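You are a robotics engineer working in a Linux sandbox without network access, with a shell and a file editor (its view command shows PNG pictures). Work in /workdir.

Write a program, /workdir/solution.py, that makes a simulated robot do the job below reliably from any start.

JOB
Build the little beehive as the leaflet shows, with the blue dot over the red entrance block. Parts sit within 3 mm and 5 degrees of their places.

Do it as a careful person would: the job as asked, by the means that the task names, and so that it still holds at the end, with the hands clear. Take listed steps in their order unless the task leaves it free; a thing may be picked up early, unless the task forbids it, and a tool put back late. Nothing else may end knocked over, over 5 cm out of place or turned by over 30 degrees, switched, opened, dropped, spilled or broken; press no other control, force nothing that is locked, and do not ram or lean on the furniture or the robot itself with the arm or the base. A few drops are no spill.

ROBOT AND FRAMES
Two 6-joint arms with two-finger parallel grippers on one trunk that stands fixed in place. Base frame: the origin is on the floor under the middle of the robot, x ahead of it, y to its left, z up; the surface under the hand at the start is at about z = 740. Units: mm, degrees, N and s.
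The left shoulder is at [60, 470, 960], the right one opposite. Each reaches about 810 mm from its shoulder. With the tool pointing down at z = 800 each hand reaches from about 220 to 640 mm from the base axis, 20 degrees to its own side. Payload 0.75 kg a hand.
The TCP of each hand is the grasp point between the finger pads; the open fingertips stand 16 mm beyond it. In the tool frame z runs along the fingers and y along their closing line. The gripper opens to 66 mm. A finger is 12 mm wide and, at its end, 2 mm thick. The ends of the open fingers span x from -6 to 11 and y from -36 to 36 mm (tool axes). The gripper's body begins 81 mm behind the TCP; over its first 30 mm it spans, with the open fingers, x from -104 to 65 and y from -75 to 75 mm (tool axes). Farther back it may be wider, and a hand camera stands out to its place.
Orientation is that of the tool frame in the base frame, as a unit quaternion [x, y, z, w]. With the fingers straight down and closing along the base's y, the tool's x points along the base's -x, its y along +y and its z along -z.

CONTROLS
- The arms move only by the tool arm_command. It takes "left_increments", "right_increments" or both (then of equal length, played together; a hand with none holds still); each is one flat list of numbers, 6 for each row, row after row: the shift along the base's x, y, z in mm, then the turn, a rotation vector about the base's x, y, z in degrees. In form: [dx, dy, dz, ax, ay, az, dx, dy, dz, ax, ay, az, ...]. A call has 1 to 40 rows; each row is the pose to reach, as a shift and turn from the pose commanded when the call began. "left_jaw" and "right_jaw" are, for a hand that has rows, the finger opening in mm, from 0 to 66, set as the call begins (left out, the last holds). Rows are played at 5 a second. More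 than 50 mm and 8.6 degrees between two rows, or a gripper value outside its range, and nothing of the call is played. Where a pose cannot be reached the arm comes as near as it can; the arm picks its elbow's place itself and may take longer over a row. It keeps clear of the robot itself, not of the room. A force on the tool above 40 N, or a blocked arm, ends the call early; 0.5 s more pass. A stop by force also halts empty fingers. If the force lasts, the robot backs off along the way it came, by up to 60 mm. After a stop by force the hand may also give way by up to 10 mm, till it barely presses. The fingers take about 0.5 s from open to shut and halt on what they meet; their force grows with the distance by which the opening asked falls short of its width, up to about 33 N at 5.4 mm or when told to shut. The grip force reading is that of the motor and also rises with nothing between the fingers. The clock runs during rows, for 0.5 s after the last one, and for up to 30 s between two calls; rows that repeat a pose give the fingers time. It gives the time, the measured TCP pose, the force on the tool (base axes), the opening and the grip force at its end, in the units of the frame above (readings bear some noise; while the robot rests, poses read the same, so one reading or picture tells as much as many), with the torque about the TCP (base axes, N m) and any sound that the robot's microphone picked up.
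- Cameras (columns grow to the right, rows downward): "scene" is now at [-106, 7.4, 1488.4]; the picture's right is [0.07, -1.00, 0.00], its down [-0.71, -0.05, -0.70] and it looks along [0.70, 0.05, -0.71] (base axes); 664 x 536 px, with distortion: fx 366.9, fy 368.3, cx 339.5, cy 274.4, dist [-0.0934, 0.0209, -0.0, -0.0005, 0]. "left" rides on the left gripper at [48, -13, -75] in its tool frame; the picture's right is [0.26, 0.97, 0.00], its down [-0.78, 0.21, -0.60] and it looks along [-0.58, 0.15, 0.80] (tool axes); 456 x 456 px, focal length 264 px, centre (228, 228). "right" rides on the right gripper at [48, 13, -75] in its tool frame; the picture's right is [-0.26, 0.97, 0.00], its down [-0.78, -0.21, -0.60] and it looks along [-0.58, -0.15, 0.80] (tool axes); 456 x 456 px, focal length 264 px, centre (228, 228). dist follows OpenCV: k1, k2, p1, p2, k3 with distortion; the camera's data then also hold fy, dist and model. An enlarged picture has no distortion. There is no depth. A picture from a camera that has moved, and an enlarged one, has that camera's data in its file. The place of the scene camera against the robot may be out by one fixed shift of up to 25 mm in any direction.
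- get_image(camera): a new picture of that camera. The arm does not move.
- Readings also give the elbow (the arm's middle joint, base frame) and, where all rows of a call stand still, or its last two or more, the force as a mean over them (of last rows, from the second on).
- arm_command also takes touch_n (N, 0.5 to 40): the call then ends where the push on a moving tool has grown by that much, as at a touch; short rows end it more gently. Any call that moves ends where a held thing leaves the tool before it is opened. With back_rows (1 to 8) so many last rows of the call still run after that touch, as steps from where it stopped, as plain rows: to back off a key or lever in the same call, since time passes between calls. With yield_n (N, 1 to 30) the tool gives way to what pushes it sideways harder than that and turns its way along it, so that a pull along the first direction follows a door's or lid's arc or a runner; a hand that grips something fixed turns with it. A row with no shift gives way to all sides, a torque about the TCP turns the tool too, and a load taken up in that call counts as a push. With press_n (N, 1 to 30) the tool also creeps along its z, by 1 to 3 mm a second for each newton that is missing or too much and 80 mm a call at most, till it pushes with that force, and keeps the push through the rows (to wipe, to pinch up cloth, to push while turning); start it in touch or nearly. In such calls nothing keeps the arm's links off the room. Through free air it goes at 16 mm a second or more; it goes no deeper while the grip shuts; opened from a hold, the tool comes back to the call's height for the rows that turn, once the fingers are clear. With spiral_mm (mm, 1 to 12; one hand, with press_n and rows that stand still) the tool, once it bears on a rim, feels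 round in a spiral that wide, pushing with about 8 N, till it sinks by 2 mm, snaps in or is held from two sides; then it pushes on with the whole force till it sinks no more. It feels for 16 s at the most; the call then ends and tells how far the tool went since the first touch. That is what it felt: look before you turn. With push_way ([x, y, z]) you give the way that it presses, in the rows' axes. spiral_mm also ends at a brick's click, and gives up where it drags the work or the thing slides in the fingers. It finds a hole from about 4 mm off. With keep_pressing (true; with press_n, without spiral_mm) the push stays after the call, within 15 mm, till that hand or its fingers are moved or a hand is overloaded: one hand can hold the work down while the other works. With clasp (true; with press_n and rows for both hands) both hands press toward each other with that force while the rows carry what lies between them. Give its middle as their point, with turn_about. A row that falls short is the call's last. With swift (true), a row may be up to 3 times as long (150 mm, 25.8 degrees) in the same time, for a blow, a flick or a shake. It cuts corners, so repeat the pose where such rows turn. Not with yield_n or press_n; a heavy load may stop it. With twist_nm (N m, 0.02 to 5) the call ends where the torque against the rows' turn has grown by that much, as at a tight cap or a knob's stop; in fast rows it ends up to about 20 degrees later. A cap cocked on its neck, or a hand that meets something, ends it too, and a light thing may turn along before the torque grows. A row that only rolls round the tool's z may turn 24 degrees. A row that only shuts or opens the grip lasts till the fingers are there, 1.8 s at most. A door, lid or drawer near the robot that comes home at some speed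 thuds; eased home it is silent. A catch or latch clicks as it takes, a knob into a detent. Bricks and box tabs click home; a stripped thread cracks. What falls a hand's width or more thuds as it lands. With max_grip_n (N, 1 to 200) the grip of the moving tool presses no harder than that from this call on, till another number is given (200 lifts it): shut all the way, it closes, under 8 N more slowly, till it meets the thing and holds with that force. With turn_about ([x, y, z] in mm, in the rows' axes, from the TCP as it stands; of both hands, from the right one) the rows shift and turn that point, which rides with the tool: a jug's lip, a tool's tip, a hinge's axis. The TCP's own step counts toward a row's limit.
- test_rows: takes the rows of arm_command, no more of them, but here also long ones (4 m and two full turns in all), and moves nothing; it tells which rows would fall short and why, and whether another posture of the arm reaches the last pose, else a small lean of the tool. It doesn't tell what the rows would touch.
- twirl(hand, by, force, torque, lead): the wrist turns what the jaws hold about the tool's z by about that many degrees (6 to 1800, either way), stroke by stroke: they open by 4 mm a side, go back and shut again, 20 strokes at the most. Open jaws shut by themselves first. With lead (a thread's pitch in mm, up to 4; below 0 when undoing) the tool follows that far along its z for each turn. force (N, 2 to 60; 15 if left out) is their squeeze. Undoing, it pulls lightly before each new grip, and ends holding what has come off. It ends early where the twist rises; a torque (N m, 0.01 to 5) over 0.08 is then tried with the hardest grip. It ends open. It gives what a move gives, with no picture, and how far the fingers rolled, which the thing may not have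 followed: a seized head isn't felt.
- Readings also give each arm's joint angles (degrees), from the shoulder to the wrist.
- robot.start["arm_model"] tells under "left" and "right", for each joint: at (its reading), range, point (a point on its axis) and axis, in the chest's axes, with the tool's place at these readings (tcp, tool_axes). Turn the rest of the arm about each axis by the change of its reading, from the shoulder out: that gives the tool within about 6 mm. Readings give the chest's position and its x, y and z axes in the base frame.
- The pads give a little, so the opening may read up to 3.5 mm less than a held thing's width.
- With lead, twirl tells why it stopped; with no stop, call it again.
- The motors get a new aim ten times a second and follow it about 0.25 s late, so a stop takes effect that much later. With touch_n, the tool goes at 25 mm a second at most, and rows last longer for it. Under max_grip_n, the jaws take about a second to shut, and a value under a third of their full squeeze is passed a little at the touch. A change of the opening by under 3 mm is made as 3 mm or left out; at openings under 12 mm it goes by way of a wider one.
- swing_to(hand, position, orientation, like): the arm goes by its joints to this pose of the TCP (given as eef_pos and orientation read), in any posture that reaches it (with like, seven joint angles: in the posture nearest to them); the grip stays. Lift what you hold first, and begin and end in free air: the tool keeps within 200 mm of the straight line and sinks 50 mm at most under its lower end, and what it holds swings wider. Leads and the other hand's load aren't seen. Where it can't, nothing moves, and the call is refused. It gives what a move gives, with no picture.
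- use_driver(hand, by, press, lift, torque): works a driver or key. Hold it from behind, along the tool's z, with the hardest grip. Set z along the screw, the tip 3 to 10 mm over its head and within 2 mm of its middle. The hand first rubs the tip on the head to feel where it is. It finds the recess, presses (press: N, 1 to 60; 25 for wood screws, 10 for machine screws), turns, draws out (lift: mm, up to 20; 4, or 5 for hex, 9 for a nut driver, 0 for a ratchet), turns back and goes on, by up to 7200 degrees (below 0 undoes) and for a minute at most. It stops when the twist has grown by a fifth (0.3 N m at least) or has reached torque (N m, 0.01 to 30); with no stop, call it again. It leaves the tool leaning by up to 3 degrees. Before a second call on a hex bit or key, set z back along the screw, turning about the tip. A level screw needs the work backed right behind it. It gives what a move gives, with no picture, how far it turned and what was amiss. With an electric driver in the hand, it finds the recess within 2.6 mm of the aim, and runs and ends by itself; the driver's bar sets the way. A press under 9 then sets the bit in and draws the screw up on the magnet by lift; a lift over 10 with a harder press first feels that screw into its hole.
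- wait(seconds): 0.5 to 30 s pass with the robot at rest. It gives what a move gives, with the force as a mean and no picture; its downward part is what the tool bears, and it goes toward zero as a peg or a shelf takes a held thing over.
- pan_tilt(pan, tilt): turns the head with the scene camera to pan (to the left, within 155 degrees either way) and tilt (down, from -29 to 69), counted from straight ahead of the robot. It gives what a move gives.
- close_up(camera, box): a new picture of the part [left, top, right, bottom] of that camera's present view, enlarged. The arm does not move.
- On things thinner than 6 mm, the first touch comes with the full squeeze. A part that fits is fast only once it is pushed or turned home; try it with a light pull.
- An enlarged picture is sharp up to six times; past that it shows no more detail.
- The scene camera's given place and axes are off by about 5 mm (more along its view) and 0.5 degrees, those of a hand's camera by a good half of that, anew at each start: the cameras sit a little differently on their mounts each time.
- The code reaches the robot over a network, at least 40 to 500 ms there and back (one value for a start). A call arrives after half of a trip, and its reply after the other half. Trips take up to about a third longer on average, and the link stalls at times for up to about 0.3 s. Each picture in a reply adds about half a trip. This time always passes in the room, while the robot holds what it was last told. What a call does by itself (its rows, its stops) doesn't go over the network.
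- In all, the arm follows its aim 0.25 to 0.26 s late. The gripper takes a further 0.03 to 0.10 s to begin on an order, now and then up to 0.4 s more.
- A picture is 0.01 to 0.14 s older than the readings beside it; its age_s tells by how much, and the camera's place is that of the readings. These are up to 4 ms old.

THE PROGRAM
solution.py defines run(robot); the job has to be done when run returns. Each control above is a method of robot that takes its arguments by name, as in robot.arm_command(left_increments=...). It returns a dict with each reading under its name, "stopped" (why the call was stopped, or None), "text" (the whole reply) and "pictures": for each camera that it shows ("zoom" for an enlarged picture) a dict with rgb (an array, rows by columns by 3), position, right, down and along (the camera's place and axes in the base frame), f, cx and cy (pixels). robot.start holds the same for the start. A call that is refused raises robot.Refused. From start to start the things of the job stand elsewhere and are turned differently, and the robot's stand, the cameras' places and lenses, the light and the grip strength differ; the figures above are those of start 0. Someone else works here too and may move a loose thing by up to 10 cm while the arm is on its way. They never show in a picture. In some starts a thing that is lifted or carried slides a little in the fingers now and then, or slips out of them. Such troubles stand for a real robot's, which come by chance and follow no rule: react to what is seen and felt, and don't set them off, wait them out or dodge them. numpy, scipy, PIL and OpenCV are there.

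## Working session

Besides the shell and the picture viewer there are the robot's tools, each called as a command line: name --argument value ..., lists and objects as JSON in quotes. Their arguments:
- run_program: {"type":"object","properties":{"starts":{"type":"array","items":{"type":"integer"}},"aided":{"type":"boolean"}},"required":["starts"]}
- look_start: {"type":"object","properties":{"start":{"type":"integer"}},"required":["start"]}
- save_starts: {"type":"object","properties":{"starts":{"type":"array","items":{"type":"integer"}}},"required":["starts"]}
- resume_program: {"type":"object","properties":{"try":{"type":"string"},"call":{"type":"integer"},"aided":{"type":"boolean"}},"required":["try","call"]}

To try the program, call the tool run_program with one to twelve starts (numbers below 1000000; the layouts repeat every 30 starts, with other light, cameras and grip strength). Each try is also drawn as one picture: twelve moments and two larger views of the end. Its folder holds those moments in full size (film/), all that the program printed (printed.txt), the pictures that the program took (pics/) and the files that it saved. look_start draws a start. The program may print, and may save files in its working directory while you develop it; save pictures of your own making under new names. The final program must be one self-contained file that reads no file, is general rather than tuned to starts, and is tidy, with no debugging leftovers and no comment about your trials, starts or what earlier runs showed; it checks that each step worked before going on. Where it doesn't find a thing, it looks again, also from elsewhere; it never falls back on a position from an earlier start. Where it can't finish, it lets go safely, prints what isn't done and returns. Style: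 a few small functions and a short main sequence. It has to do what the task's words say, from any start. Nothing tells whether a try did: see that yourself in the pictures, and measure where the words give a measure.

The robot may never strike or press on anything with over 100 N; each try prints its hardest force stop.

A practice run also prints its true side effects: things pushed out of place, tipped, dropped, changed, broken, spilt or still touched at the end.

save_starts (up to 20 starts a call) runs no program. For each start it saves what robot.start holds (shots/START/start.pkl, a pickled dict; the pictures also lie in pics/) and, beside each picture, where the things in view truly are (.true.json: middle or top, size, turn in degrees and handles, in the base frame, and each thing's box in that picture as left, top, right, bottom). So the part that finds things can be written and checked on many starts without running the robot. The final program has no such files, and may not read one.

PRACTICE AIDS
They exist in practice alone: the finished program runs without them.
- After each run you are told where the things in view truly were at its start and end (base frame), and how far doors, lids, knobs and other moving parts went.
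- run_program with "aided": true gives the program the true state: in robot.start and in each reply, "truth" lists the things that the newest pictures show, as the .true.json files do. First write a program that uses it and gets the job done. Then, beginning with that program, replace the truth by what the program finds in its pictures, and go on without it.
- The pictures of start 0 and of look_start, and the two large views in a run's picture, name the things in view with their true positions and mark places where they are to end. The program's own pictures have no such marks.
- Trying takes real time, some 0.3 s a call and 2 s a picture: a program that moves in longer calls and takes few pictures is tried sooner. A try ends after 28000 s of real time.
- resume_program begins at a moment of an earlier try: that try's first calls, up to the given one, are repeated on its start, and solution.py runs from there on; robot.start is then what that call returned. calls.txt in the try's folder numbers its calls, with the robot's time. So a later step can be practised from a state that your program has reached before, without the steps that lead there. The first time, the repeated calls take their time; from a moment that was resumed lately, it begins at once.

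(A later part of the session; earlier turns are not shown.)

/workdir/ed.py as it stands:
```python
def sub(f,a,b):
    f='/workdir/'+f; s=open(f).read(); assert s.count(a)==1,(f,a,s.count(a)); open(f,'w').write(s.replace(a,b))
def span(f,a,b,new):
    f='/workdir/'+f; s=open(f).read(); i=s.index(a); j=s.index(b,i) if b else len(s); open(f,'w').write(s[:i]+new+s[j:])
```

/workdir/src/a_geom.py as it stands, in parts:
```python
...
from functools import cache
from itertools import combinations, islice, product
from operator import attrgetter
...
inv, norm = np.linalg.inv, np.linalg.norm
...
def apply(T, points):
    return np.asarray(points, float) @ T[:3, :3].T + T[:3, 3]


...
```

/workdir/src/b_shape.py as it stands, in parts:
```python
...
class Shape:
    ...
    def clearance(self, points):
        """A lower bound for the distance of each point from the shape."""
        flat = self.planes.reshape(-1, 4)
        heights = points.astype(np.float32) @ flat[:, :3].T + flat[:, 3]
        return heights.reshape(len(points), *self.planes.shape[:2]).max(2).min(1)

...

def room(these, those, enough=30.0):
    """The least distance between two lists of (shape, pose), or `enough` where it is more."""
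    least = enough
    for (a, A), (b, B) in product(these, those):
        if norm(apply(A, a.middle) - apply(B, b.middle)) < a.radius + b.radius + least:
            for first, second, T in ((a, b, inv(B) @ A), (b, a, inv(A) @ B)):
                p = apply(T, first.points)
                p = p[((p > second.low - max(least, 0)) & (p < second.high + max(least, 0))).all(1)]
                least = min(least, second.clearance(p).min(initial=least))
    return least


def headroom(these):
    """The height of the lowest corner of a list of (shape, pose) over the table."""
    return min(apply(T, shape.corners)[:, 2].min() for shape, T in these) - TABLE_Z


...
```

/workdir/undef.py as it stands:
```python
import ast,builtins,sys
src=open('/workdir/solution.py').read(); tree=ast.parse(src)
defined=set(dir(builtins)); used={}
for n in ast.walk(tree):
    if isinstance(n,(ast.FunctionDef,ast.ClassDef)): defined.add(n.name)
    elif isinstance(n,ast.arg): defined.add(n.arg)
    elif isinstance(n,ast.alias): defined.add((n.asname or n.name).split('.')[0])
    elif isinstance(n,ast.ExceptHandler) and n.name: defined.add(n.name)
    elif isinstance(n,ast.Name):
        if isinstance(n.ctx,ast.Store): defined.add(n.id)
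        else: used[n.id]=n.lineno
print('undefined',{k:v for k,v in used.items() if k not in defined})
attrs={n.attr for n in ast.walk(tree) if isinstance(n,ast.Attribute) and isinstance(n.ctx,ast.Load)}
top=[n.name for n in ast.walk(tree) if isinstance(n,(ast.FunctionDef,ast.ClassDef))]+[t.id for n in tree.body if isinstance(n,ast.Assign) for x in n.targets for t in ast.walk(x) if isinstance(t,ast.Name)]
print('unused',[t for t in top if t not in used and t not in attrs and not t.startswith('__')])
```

```bash
cd /workdir && cat build.sh dev_tail.py ksim.py ev.sh lg.sh ed.py; cat dev_drops.py
```

```text
#!/bin/bash
# build.sh [python list of step indices | None | final]
cd /workdir
cat src/?_*.py > solution.py
if [ "$1" != final ]; then
echo "_ONLY = ${1:-None}" >> solution.py
echo "_TRACED = 'survey calibrate find find_fallen make_sure_of spot choose_plan clearing_plan pick close_on hand_over place look_at_seat insert let_go viewpoint travel recover review'" >> solution.py
cat dev_tail.py dev_extra.py >> solution.py
fi
python -c "import ast;ast.parse(open('solution.py').read())" && wc -l solution.py


# ================================================================ development only
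import zlib as _zlib, time as _time, pickle as _pickle, traceback as _tb, os as _os, functools as _ft
np.set_printoptions(precision=1, suppress=True, linewidth=200)
_S = dict(depth=0, n=0, truth=[], rig=None, t=0, pic=0, log=None, shots=0)
def _log(*a):
    if _S['log'] is None: _S['log'] = open(_DIR + 'log.txt', 'w', buffering=1)
    print(f"{_S['n']:4d} {_S['t']:5.0f} " + ' ' * _S['depth'] + ' '.join(str(x) for x in a), file=_S['log'])
_DIR = ''
_print = print
def print(*a, **k):
    if 'file' not in k and str(a[0]).startswith('Setback'): return _log('SETBACK', *a)
    _print(*a, **k)
class _Robot:
    def __init__(s, r):
        s.r, s.start, s.Refused, s.rec = r, r.start, r.Refused, []
        s.rec.append(('start', {}, r.start))
    def __getattr__(s, name):
        def call(**kw):
            try: reply = getattr(s.r, name)(**kw)
            except s.Refused as e:
                _log('REFUSED', name, e); s.rec.append((name, kw, str(e))); raise
            _S['n'] += 1; _S['t'] = reply.get('time', _S['t'])
            if reply.get('truth') and reply.get('pictures'): _S['truth'] = reply['truth']
            keep = {k: v for k, v in reply.items() if k not in ('pictures', 'text')}
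            if reply.get('pictures'):
                keep['pictures'] = {k: dict(p, rgb=None, sum=int(p['rgb'].sum())) for k, p in reply['pictures'].items()}
                for p in reply['pictures'].values(): p['n'] = _S['n']
            s.rec.append((name, kw, keep))
            if name == 'arm_command':
                for h in ('left', 'right'):
                    if h + '_increments' in kw:
                        r = np.reshape(kw[h + '_increments'], (-1, 6))
                        extra = {k: v for k, v in kw.items() if 'increments' not in k}
                        _log('.', h[0], len(r), r[-1], extra or '', 'at', reply[h + '_eef_pos'], 'F', reply[h + '_contact_force'], 'op', reply[h + '_opening'], reply[h + '_finger_force'],
                             reply['stopped'] or '', *[f'{k}={v}' for k, v in reply.items() if 'sound' in k or 'heard' in k])
            elif name != 'close_up': _log('.', name, reply.get('stopped') or '')
            new = set(reply) - _S.setdefault('keys', set(s.start) | {'truth'})
            new = {k for k in new if 'times' not in k and 'allow' not in k and 'mean' not in k}
            if new: _S['keys'] |= new; _log('NEWKEYS', {k: reply[k] for k in new})
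            return reply
        return call
def _p(T):
    return f"{T[:3,3]} {Rotation.from_matrix(T[:3,:3]).as_euler('xyz',degrees=True)}"
def _name(x):
    if isinstance(x, (Body, Arm, Camera)): return x.name
    if isinstance(x, (int, float, np.floating)): return f'{x:.2f}'
    if isinstance(x, str): return x
    if isinstance(x, list) and x and isinstance(x[0], Body): return x[0].name
    if isinstance(x, Grasp): return f'G({x.width},{apply(x.local@PAD,(0,0,0))},tilt {np.degrees(np.arcsin(x.local[2,0])):.0f},side {np.degrees(np.arcsin(x.local[2,1])):.0f})'
    if isinstance(x, Visit): return f'V({x.reach.arm.name} {x.cost:.1f} {_name(x.grasp)})'
    if isinstance(x, Plan): return f'P({x.cost:.1f} {_name(x.take)} {" ".join(_p(m) + _name(v) for m, v in x.passes) or _name(x.leave)} {_p(x.leave.seat.pose())})'
    return ''
def _trace(fn):
    @_ft.wraps(fn)
    def w(*a, **k):
        _log('>', fn.__name__, *filter(None, map(_name, a))); _S['depth'] += 1; t = _time.process_time()
        try: r = fn(*a, **k)
        except Exception as e:
            _log('!', fn.__name__, repr(e)); raise
        finally: _S['depth'] -= 1
        if _name(r) or _time.process_time() - t > 5: _log('<', fn.__name__, _name(r), f'cpu {_time.process_time()-t:.1f}')
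        return r
    return w
_View_init = View.__init__
def _vi(s, picture, camera):
    _View_init(s, picture, camera); s.n = picture.get('n', 0)
View.__init__ = _vi
def _shot(world, views, bodies, tag):
    if not views: return
    _S.setdefault('snaps', []).append(dict(n=_S['n'], views=[(v.n, v.camera.pose) for v in views], solids=[(b.name, b.pose) for b in world.solids]))
def _true(body):
    c = [t for t in (_S['truth']['things'] if isinstance(_S['truth'], dict) else _S['truth']) if t['name'].endswith(body.name)]
    if not c: return ''
    t = min(c, key=lambda t: norm(np.array(t['centre']) - body.middle))
    return f"TRUE d={np.array(t['centre'])-body.middle} yaw {t['yaw']} tilt {t['tilt']} z {t['foot_top_z']}"
def _event(world, views, body, fn, args):
    B = list({id(x): x for x in world.unsure + world.solids}.values()); ix = {id(x): k for k, x in enumerate(B)}
    ev = dict(n=_S['n'], fn=fn, body=ix[id(body)], views=[(v.n, ix[id(v.camera)]) for v in views], args=args[:2], truth=_S['truth'], table=world.table if fn == 'locate_fallen' else None,
              bodies=[(x.name, x.local, ix.get(id(x.parent)), x.slot) for x in B], cov=_zlib.compress(np.triu(world.covariance).tobytes(), 1))
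    _S.setdefault('events', []).append(ev); return ev
def _seen(fn):
    def w(world, views, body, *a, **k):
        before = body.pose; ev = _event(world, views, body, fn.__name__, a); r = fn(world, views, body, *a, **k); ev['result'] = r
        views = views if isinstance(views, list) else [views]
        _log('=', fn.__name__, body.name, f'{r:.2f}', [round(float(support(edges_of(world, [v], world.riders(body)))), 2) for v in views], _p(body.pose), 'd', twist(inv(before) @ body.pose), _true(body))
        _shot(world, views, [b for b in world.solids if b.shape.materials[0] != ROBOT or 'finger' in b.name], fn.__name__)
        return r
    return w
for _n in _TRACED.split():
    if _n in globals(): globals()[_n] = _trace(globals()[_n])
track, best_fit, locate_fallen = _seen(track), _seen(best_fit), _seen(locate_fallen)
_fit = fit
def fit(world, views, bodies):
    import sys
    r = _fit(world, views, bodies)
    if sys._getframe(1).f_code.co_name not in ('track', 'fits_from'):
        _log('= fit', len(bodies), f'{r:.2f}'); _shot(world, views, [b for b in world.solids if b.shape.materials[0] != ROBOT or 'finger' in b.name], 'fit')
    return r
_settle = Arm.settle
def _st(s, T, *a, **k):
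    _settle(s, T, *a, **k); _log('settled', twist(inv(T) @ s.hand.pose).round(2).tolist(), 'q', s.angles)
Arm.settle = _st
_play = Arm.play
def _pl(s, path, free=True, **k):
    r = dict(n=_S['n'], arm=s.name, start=s.angles, cmd0=s.command, goal=path[-1], before=path[max(0, len(path) - 4)], rows=len(path), sag=s.sag, fric=s.friction, free=free, opts=k, load=s.load and s.load.name)
    _play(s, path, free, **k); _S.setdefault('plays', []).append(dict(r, cmd=s.command, end=s.angles))
Arm.play = _pl
_centre = centre
def centre(arm, seat):
    a, n = seat.miss(arm.load), _S['n']; _centre(arm, seat)
    if _S['n'] > n: _log('CENTRE', arm.load.name, (_S['n'] - n) // 2, a, seat.miss(arm.load))
_sink = sink
def sink(arm, seat, offset):
    a = twist(inv(seat.pose()) @ arm.load.pose); r = _sink(arm, seat, offset)
    _log('SINK', arm.load.name, bool(r), offset, 'from', a, 'to', twist(inv(seat.pose()) @ arm.load.pose)); return r
_carry = carry
def carry(rig, part, plan):
    _carry(rig, part, plan); m = move(*part.shape.middle); t = twist(inv(plan.leave.seat.pose() @ m) @ part.pose @ m)
    _log('SEATED', part.name, bool(max(norm(t[:3]) / 2.3, norm(t[3:]) / 3.5) < 1) if plan.leave.seat.on else 'aside', t, _true(part))
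_Rig_init = Rig.__init__
def _ri(s, robot):
    _S['rig'] = s; _Rig_init(s, robot)
Rig.__init__ = _ri
_steps = leaflet_steps
def leaflet_steps(rig):
    return [s for k, s in enumerate(_steps(rig)) if _ONLY is None or k in _ONLY]
_run = run
def run(robot):
    r = _Robot(robot); t = _time.process_time()
    try: _run(r)
    except Exception:
        _log(_tb.format_exc()); print(_tb.format_exc()[-400:])
    finally:
        rig = _S['rig']
        if rig and hasattr(rig, 'frames'):
            for arm in rig.arms: _log(arm.name, 'errors', Reach(arm).errors, 'base', twist(inv(arm.nominal) @ arm.base.local), 'sag', arm.sag.round(2).tolist(), 'fric', arm.friction.round(2).tolist())
            for b in (*rig.things.values(), *rig.frames): _log('END', b.name, _p(b.pose), 'rel', _p(inv(rig.things['floor'].pose) @ b.pose))
        _pickle.dump(_S.get('plays', []), open(_DIR + 'plays.pkl', 'wb'))
        _pickle.dump(_S.get('events', []), open(_DIR + 'events.pkl', 'wb'))
        _pickle.dump(r.rec, open(_DIR + 'rec.pkl', 'wb'))
        _pickle.dump(list({s['n']: s for s in _S.get('snaps', [])}.values()), open(_DIR + 'snaps.pkl', 'wb'))
        print('calls', _S['n'], 'time', _S['t'], 'cpu', round(_time.process_time() - t))
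# kinematic dry run: ksim.py "layouts" seed [shove]
exec(open('dv.py').read())
class NoRobot:
    Refused=KeyError
    def __init__(s,st): s.start=st
    def wait(s,**k): return None
def fake_rig(s):
    st=pickle.load(open(f'shots/{s}/start.pkl','rb')); rig=Rig.__new__(Rig); rig.setbacks=0; rig.troubles=(Trouble,); w=rig.world=World(); rb=NoRobot(st)
    Arm.read=_read; rig.arms=[Arm(rb,w,n,None) for n in ('left','right')]; Arm.read=lambda s,r:None
    w.add('trunk',parent=rig.arms[0].base)
    rig.scene=Camera(rb,'scene',w.add('eye',campose(st['pictures']['scene'])))
    TR=truth(s); names=[n for n,T in TR]
    if 'block' not in names: TR.append(('block',move(205,180,740)@rz(80)))
    if 'leaflet' not in names: TR.append(('leaflet',move(790,dict(TR)['floor'][1,3]-40,740)@rz(-90)))
    B=[w.add(n,T,None,np.zeros(6)) for n,T in TR]; rig.things={b.name:b for b in B if b.name!='frame'}
    rig.frames=sorted([b for b in B if b.name=='frame'],key=lambda b:-b.pose[1,3])
    w.table=pickle.load(open('tables.pkl','rb'))[s]; rig.ground=safe_ground(w.table,B)
    for f in rig.frames+[rig.things['screen']]: w.put(f,f.pose,rig.things['rack'])
    for a in rig.arms:
        a.base.local=a.base.local@move(*RNG.normal(0,(3,3,1.5))); a.assume(a.rest)
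        for k,b in zip(LINKS,a.links): b.local=b.local@pose(turn=np.multiply(k.axis,RNG.normal(0,k.error)))
    return rig
_read=Arm.read; OUT=[]; STAT={}
def _play(s,path,free=True,**k):
    P=np.array(path); over=np.maximum(LIMITS[:,0]-P,P-LIMITS[:,1]).max(0)
    if over.max()>1: OUT.append(f'LIMIT{over.argmax()}:{over.max():.0f}')
    if s.load: r=Reach(s); STAT['z']=max(STAT['z'],*[r.pose(q)[2,3] for q in path[::3]]); STAT['rows']+=len(path)
    s.assume(path[-1])
def _grip(s,jaw):
    s.opening=jaw or s.expect-1
    for finger,(_,T) in zip(s.fingers,fingers_at(np.eye(4),s.opening)): finger.local=T
Arm.play,Arm.grip=_play,_grip
_close=close_on
def close_on(rig,arm,part,grasp,jaw): arm.expect=grasp.width; _close(rig,arm,part,grasp,jaw)
watch_part=look_at_seat=review=lambda *a:None
def gdesc(v):
    G=v.grasp.local; return f"{v.reach.arm.name[0]}{v.grasp.width:.0f}"+'M'*int(v.grasp.cost>=7)
_carry=carry
def carry(rig,o,p):
    OUT.append(f"{o.name[:2]}{p.cost:.0f}{gdesc(p.take)}"+''.join('>'+gdesc(v) for m,v in p.passes)+('' if p.leave.seat.on and p.leave.seat.on.name!='rack' else '_')); _carry(rig,o,p)
_print=print
def print(*a,**k): OUT.append('**'+a[0])
def shove(rig,name):
    b=rig.things[name]
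    for _ in range(50):
        d=RNG.uniform(30,100)*unit(RNG.normal(0,1,2)); T=move(*d)@b.pose
        if room([(b.shape,T)],rig.around(b),5)>=5 and within(rig.world.table,apply(T,.6*b.shape.corners)).all(): b.local=T; OUT.append(f'<{name}{d.astype(int)}>'); return
def sim(s,seed,n):
    global RNG; RNG=np.random.default_rng([s,seed]); OUT.clear(); STAT.update(z=0,rows=0); t=time.time(); rig=fake_rig(s); steps=leaflet_steps(rig)
    for name in RNG.permutation(['floor','box','block','feeder','board','roof'])[:n]: shove(rig,name)
    build(rig,steps)
    _print(s,'ok' if all(x.is_done() for x in steps) else 'FAIL',round(time.time()-t),'z',round(STAT['z']),STAT['rows'],' '.join(OUT)[:420],flush=True); return rig
if __name__=='__main__':
    for s in eval(sys.argv[1]): sim(s,int(sys.argv[2]),int(sys.argv[3]))
#!/bin/bash
# ev.sh run : only the unusual events
for d in /workdir/runs/$1*; do echo "== $(basename $d) $(tail -2 $d/printed.txt | tr '\n' ' ')"; grep -E 'SINK \w+ False|SEATED \w+ False|SETBACK|Traceback|DROP|REFUSED|sound|heard|> find |= locate_fallen|= track \w+ 0\.[0-3]' $d/log.txt | sed -E 's/ +/ /g; s/\[ /[/g; s/ \]/]/g' | cut -c1-${2:-200} | head -${3:-30}; done
#!/bin/bash
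# lg.sh run from to [all]
f=$(ls -d /workdir/runs/*$1)/log.txt
if [ -z "$4" ]; then awk -v a=${2:-0} -v b=${3:-99999} '$1+0>=a && $1+0<=b' $f | grep -v -E 'NEWKEYS|\. [lr] 2 \[|> travel|< sink 1|settled' ; else awk -v a=$2 -v b=$3 '$1+0>=a && $1+0<=b' $f | grep -v NEWKEYS; fi | sed -E 's/ +/ /g; s/\[ /[/g; s/ \]/]/g' | cut -c1-260
def sub(f,a,b):
    f='/workdir/'+f; s=open(f).read(); assert s.count(a)==1,(f,a,s.count(a)); open(f,'w').write(s.replace(a,b))
def span(f,a,b,new):
    f='/workdir/'+f; s=open(f).read(); i=s.index(a); j=s.index(b,i) if b else len(s); open(f,'w').write(s[:i]+new+s[j:])
_DROPS = dict(block=(1, 45), box=(0, 50), screen=(0, 90), feeder=(0, 50), frame=(1, 110), board=(0, 45), roof=(0, 60))
_pick, _send = pick, Arm.send
def pick(rig, part, visit):
    r = _S.setdefault('rnd', np.random.default_rng(int(abs(rig.things['leaflet'].pose[1, 3]) * 1e4)))
    chance, rows = _DROPS[part.name]
    _S['fuse'] = r.integers(5, rows) if not part.fell and r.random() < chance else 10 ** 9
    _pick(rig, part, visit)
def _sd(s, commands, **k):
    if s.load and not k:
        if _S['fuse'] < len(commands):
            n, _S['fuse'] = _S['fuse'], 10 ** 9
            _send(s, commands[:n + 1]); load, s.load = s.load, None
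            _log('DROP', load.name, _p(load.pose))
            _send(s, commands[n:n + 1] * 3, **{s.name + '_jaw': min(66, s.opening + 14)}); _send(s, commands[n:n + 1] * 3, **{s.name + '_jaw': 0.0})
            s.load = load; raise Trouble('practice drop')
        _S['fuse'] -= len(commands)
    _send(s, commands, **k)
Arm.send = _sd
```

```bash
cd /workdir && python - <<'EOF'
from ed import *
span('src/b_shape.py','def room(these','def headroom','''def bounds(solids):
    """Middle, axes and half size of the cuboid round each of a list of (shape, pose)."""
    poses = np.array([T for _, T in solids]).reshape(-1, 4, 4)[:, :3]
    middle, high = np.array([(shape.middle, shape.high) for shape, _ in solids]).reshape(-1, 2, 3).swapaxes(0, 1)
    return np.einsum('nij,nj->ni', poses[..., :3], middle) + poses[..., 3], poses[..., :3], high - middle


def room(these, those, enough=30.0):
    """The least distance between two lists of (shape, pose), or `enough` where it is more."""
    (p, P, g), (q, Q, h), least = bounds(these), bounds(those), enough
    overlap, offset = np.abs(P.swapaxes(1, 2)[:, None] @ Q), q - p[:, None]
    gaps = np.maximum(np.abs(np.einsum('nmk,nki->nmi', offset, P)) - np.einsum('nmij,mj->nmi', overlap, h) - g[:, None],
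                      np.abs(np.einsum('nmk,mkj->nmj', offset, Q)) - np.einsum('nmij,ni->nmj', overlap, g) - h).max(2)
    for i, j in np.argwhere(gaps < enough):
        for (first, A), (second, B) in permutations((these[i], those[j])) if gaps[i, j] < max(least, 0) else ():
            points = apply(inv(B) @ A, first.points)
            near = (np.abs(points - second.middle) < second.high - second.middle + max(least, 0)).all(1)
            least = min(least, second.clearance(points[near]).min()) if near.any() else least
    return least


''')
sub('src/a_geom.py','combinations, islice, product','combinations, islice, permutations, product')
EOF
cat dv.py | head -30; python undef.py; time python -m cProfile -o prof.out ksim.py "[9]" 0 0; python -c "
import pstats; pstats.Stats('prof.out').sort_stats('cumtime').print_stats(28)" | cut -c1-130 | tail -34
```

```text
import pickle,json,time,sys,os,glob
os.environ['OMP_NUM_THREADS']='1'; os.environ['OPENBLAS_NUM_THREADS']='1'
from PIL import Image
for f in sorted(glob.glob('/workdir/src/?_*.py')): exec(compile(open(f).read(),f,'exec'))
np.set_printoptions(precision=2,suppress=True,linewidth=170)
def campose(p):
    T=np.eye(4); T[:3,:3]=Rotation.from_matrix(np.array([p['right'],p['down'],p['along']]).T).as_matrix(); T[:3,3]=p['position']; return T
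def truth(s):
    th={}
    for c in ['scene','left','right']:
        for t in json.load(open(f'/workdir/shots/{s%30}/pics/000_{c}.true.json'))['things']: th[(t['name'],tuple(t['centre']))]=t
    out=[]
    for t in th.values():
        n=t['name'].split()[-1]; sh=SHAPES[n]; T=move(*t['centre'])@rz(t['yaw'])@move(*-sh.middle); T[2,3]=t['foot_top_z'][0]
        if n=='screen': T=T@move(-4.3,0,0)@ry(4)
        out.append((n,T))
    return out
def overlay(view,edges,k=1):
    im=cv2.resize(view.rgb,None,fx=k,fy=k,interpolation=cv2.INTER_CUBIC).copy()
    for e in edges:
        if e.view is not view: continue
        off,clear=e.measure(3); sup=clear*np.exp(-.5*(off/np.hypot(.9,.45*e.scale))**2)
        for p,a,s in zip((e.pixels()+.5)*k-.5,e.across,sup):
            t=np.array([-a[1],a[0]])*1.5*k
            cv2.line(im,tuple(((p-t)*16).astype(int).tolist()),tuple(((p+t)*16).astype(int).tolist()),(0,255,255) if s>.4 else (255,0,255),1,cv2.LINE_AA,4)
    return im
def sheet(ims,n,out='/workdir/pics/a.png'):
    w=max(i.shape[1] for i in ims);h=max(i.shape[0] for i in ims)
    im=np.zeros((h*((len(ims)+n-1)//n),w*n,3),np.uint8)
    for k,i in enumerate(ims): im[h*(k//n):h*(k//n)+i.shape[0],w*(k%n):w*(k%n)+i.shape[1]]=i
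undefined {}
unused []
9 ok 118 z 1151 1230 bl0l15 bo0l7 sc5r5>l5 fe5r36>l4 fr4l8 fr4r20>l8 fr3r20>l8 fr4r20>l8 fr4r20>l8 bo1l24 ro1l18
   Ordered by: cumulative time
   List reduced from 2461 to 28 due to restriction <28>

   ncalls  tottime  percall  cumtime  percall filename:lineno(function)
    396/1    0.005    0.000  118.667  118.667 {built-in method builtins.exec}
        1    0.000    0.000  118.667  118.667 ksim.py:1(<module>)
        1    0.000    0.000  117.962  117.962 ksim.py:48(sim)
        1    0.001    0.001  117.932  117.932 /workdir/src/i_main.py:57(build)
       11    0.002    0.000   71.845    6.531 /workdir/src/i_main.py:32(handiest)
       11    0.001    0.000   71.843    6.531 /workdir/src/g_plan.py:209(choose_plan)
       11    0.000    0.000   46.004    4.182 ksim.py:39(carry)
       11    0.000    0.000   46.003    4.182 /workdir/src/i_main.py:42(carry)
       22    0.077    0.004   45.091    2.050 /workdir/src/g_plan.py:103(visits)
    19164    0.258    0.000   44.935    0.002 /workdir/src/g_plan.py:88(visit)
    64563    9.497    0.000   43.215    0.001 /workdir/src/b_shape.py:149(room)
       53    0.012    0.000   38.868    0.733 /workdir/src/g_plan.py:270(free_way)
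       34    0.004    0.000   38.320    1.127 /workdir/src/h_skill.py:251(advance)
    26710    0.073    0.000   26.138    0.001 /workdir/src/b_shape.py:168(leeway)
     2462    0.130    0.000   25.994    0.011 /workdir/src/g_plan.py:275(is_free)
  2587626    6.263    0.000   25.839    0.000 /workdir/src/a_geom.py:34(pose)
       28    0.006    0.000   25.649    0.916 /workdir/src/g_plan.py:200(ever_longer_plans)
       17    0.015    0.001   25.641    1.508 /workdir/src/g_plan.py:110(joined)
       69    0.156    0.002   25.625    0.371 /workdir/src/g_plan.py:141(passed)
       11    0.003    0.000   24.180    2.198 /workdir/src/h_skill.py:365(place)
   279211    5.512    0.000   23.334    0.000 /workdir/src/e_arm.py:39(link_poses)
      507    0.058    0.000   22.574    0.045 /workdir/src/g_plan.py:145(<genexpr>)
    33954    0.127    0.000   22.515    0.001 /workdir/src/g_plan.py:122(hands_clear)
   239481    0.575    0.000   20.319    0.000 /workdir/src/e_arm.py:76(pose)
     2515    0.234    0.000   19.992    0.008 /workdir/src/g_plan.py:237(spaced)
     1641    0.014    0.000   16.891    0.010 /workdir/src/g_plan.py:256(detours)
        6    0.000    0.000   15.972    2.662 /workdir/src/h_skill.py:307(hand_over)
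  3246218   15.465    0.000   15.465    0.000 {method 'reduce' of 'numpy.ufunc' objects}


real	1m58.821s
user	1m57.885s
sys	0m0.162s
```

```bash
cd /workdir; (python ksim.py "range(0,30,2)" 1 0 > o1.txt 2>&1 &) ; python ksim.py "range(1,30,2)" 1 0 > o2.txt 2>&1; sleep 20; cat o1.txt o2.txt
```

```text
Still running in the background as job /tmp/bash_jobs.1000/edf26a16c22b (pid 7349).
```

```bash
cd /workdir && cat o1.txt o2.txt
```

```text
0 ok 76 z 1085 1447 bl6l15 bo0l7 sc5r5>l5 fe3r4 fr5r20>l8 fr5r20>l8 fr4r20>l8 fr4r20>l8 fr4r20>l8 bo2r24 ro1l18
2 ok 75 z 1067 1300 bl1l15 bo0l7 sc4r5>l5 fe6r36>l4 fr3l8 fr3l8 fr3r20>l8 fr3r20>l8 fr3r20>l8 bo1l24 ro0l18
4 ok 86 z 1076 1151 bl0l15 bo0l7 sc4r5>l5 fe5r4_ fe1l4 fr2l8 fr3l8 fr3r20>l8 fr3r20>l8 fr3r20>l8 bo0l24 ro1l18
6 ok 65 z 1052 1038 bl2l15 bo0l7 sc5r5>l5 fe2r4 fr5r20>l8 fr4r8 fr4r20>l8 fr4r20>l8 fr4r20>l8 bo1r24 ro0l18
8 ok 113 z 1079 1564 bl0l15 bo0l7 sc6r5>l5 fe4r4_ fe1l4 fr6r20>l8 fr5r20>l8 fr4r20>l8 fr5r20>l8 fr7r20>l8 bo3r24 ro1l18
10 ok 74 z 1096 911 bl1l15 bo0l7 sc5r5>l5 fe6r4 fr2r8 fr4r20>l8 fr1r8 fr4r8 fr2r8 bo1r24 ro0l18
12 ok 90 z 1090 1155 bl2l15 bo0l7 sc3r5 fe1r4 fr5r20>l8 fr2r8 fr4r20>l8 fr2r8 fr4r20>l8 bo1r24 ro1l18
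14 ok 99 z 1086 1509 bl8l60_ bl0l15 bo0l7 sc5r5>l5 fe2r4 fr5r20>l8 fr4r20>l8 fr4r20>l8 fr4r20>l8 fr5r20>l8 bo2r24 ro1l18
16 ok 57 z 1055 967 bl0l15 bo0l7 sc1r5 fe1r4 fr4r8 fr1r8 fr2r8 fr1r8 fr2r8 bo0r24 ro1l18
18 ok 103 z 1088 1413 bl10l60_ bl0l15 bo0l7 sc5r5>l5 fe1r4 fr5r20>l8 fr3r8 fr4r20>l8 fr4r20>l8 fr4r20>l8 bo1r24 ro1l18
20 ok 82 z 1068 1061 bl1l15 bo0l7 sc3r5>l5 fe5r4_ fe0l4 fr3l8 fr2l8 fr2l8 fr3l8 fr3r20>l8 bo0l24 ro0l18
22 ok 78 z 1129 1532 bl0l15 bo5l7_ bo1l7 sc5r5>l5 fe2r4 fr5r20>l8 fr5r20>l8 fr4r20>l8 fr4r20>l8 fr4r20>l8 bo4r24 ro1l18
24 ok 84 z 1094 1250 bl0l15 bo0l7 sc5r5>l5 fe5r36>l4 fr6r20>l8 fr4r20>l8 fr4r20>l8 fr4r20>l8 fr4r20>l8 bo3r24 ro1l18
26 ok 60 z 1089 964 bl0r15 bo0l7 sc1r5 fe1r4 fr5r20>l8 fr1r8 fr2r8 fr1r8 fr2r8 bo1r24 ro1l18
1 ok 66 z 1063 942 bl1l15 bo1l7 sc1r5 fe1r4 fr5r8 fr1r8 fr2r8 fr1r8 fr1r8 bo1r24 ro1l18
3 ok 77 z 1069 1426 bl0l15 bo0l7 sc4r5>l5 fe6r4_ fe1l4 fr5r20>l8 fr5r20>l8 fr4r20>l8 fr4r20>l8 fr4r20>l8 bo1l24 ro1l18
5 ok 83 z 1095 1329 bl0l15 bo0l7 sc5r5>l5 fe4r36>l4 fr3r8 fr4r20>l8 fr4r8 fr4r20>l8 fr4r20>l8 bo2r24 ro1l18
7 ok 78 z 1080 1253 bl0l15 bo0l7 sc5r5 fe1r4 fr5r20>l8 fr2r8 fr4r20>l8 fr4r20>l8 fr4r20>l8 bo1r24 ro1l18
9 ok 84 z 1078 1211 bl0l15 bo0l7 sc5r5>l5 fe6r36>l4 fr3l8 fr3r8 fr3r20>l8 fr3r20>l8 fr4r20>l8 bo1l24 ro1l18
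11 ok 84 z 1068 1297 bl1l15 bo0l7 sc4r5>l5 fe5r36_ fe1l4 fr2l8 fr2l8 fr3r20>l8 fr3r20>l8 fr3r20>l8 bo1l24 ro1l18
13 ok 78 z 1070 986 bl0l15 bo0l7 sc4r5>l5 fe5r4_ fe0l4 fr2l8 fr1l8 fr2l8 fr2l8 fr4r20>l8 bo0l24 ro0l18
15 ok 91 z 1052 1307 bl8l60_ bl0l15 bo0l7 sc4r5>l5 fe5r36>l4 fr5r20>l8 fr3r8 fr3r20>l8 fr3r8 fr3r20>l8 bo1l24 ro1l18
17 ok 104 z 1084 1266 bl0l15 bo0l7 sc6r5>l5 fe2r4 fr6r20>l8 fr5r20>l8 fr5r20>l8 fr6r20>l8 fr8r26M bo1r24 ro1l18
19 ok 92 z 1087 1365 bl7l60_ bl0l15 bo0l7 sc6r5>l5 fe2r4 fr5r20>l8 fr5r20>l8 fr4r20>l8 fr4r20>l8 fr5r20>l8 bo2l24 ro1l18
21 ok 98 z 1066 1361 bl6l15 bo0l7 sc4r5>l5 fe2r4 fr5r20>l8 fr3l8 fr4r20>l8 fr4r20>l8 fr4r20>l8 bo1l24 ro0l18
23 ok 81 z 1085 1192 bl0l15 bo0l7 sc5r5>l5 fe4r4_ fe1l4 fr3r8 fr4r20>l8 fr2r8 fr3r20>l8 fr2r8 bo2l24 ro1l18
25 ok 68 z 1073 1548 bl0l15 bo1l7 sc5r5>l5 fe4r4 fr5r20>l8 fr5r20>l8 fr4r20>l8 fr4r20>l8 fr4r20>l8 bo4l24 ro1l18
27 ok 80 z 1095 1316 bl0l15 bo0l7 sc4r5>l5 fe4r4_ fe0l4 fr3l8 fr2l8 fr2l8 fr3r20>l8 fr3r20>l8 bo1l24 ro1l18
```

```bash
cd /workdir && sleep 60; tail -1 o1.txt; tail -1 o2.txt; cat tcal.py | head -40; ls runs | tail -14; du -sh runs; df -h . | tail -1
```

```text
28 ok 80 z 1091 1556 bl0l15 bo0l7 sc5r5>l5 fe1r4 fr5r20>l8 fr5r20>l8 fr4r20>l8 fr4r20>l8 fr4r20>l8 bo2r24 ro1l18
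29 ok 77 z 1070 1392 bl1l15 bo0l7 sc5r5>l5 fe0l4 fr5r20>l8 fr4r20>l8 fr4r20>l8 fr4r20>l8 fr4r20>l8 bo2l24 ro1l18
exec(open('rp.py').read())
class Replay:
    def __init__(s,run):
        d=glob.glob('/workdir/runs/*'+run)[0]; s.rec=[r for r in pickle.load(open(d+'/rec.pkl','rb')) if isinstance(r[2],dict)]; s.P=pics_of(run); s.start=s.rec[0][2]; s.k=0; s.Refused=KeyError
    def __getattr__(s,name):
        def call(**kw):
            s.k+=1; assert s.rec[s.k][0]==name,(s.k,name,s.rec[s.k][0]); r=s.rec[s.k][2]
            return dict(r,pictures={k:load(s.P[s.k]) for k in r['pictures']}) if r.get('pictures') else r
        return call
def travel(arm,goal):
    r=arm.robot
    while r.rec[r.k+1][0]=='arm_command' and arm.name+'_increments' in r.rec[r.k+1][1]: arm.read(r.arm_command())
_b=best_of
def best_of(n,w,f):
    out=[]; _b(n,w,lambda:(out.append(f()),out[-1])[1]); print(np.array(out),end=' ')
if __name__=='__main__':
  for run in sys.argv[1:]:
    print(run,end=' '); r=Replay(run); rig=Rig(r); t=time.time(); survey(rig); T=dict(truth(int(run.split('start')[1])))
    print(round(time.time()-t),'\n   stand',twist(rig.arms[0].base.parent.local)[[0,1,5]],'off',(rig.things['block'].middle-apply(T['block'],SHAPES['block'].middle))[:2],*[twist(inv(a.nominal)@a.base.local)[:3].round(1) for a in rig.arms],*[Reach(a).errors.round(1) for a in rig.arms],flush=True)
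014_start55
014_start56
015_start57
015_start58
015_start59
015_start64
015_start69
015_start73
015_start79
015_start80
015_start81
015_start83
015_start84
015_start85
3.5G	runs
/dev/vda        252G  5.1G   77G   7% /
```

```bash
cd /workdir && ./build.sh None && rm -rf old/src16 && cp -r src old/src16
```

```text
1924 solution.py
```

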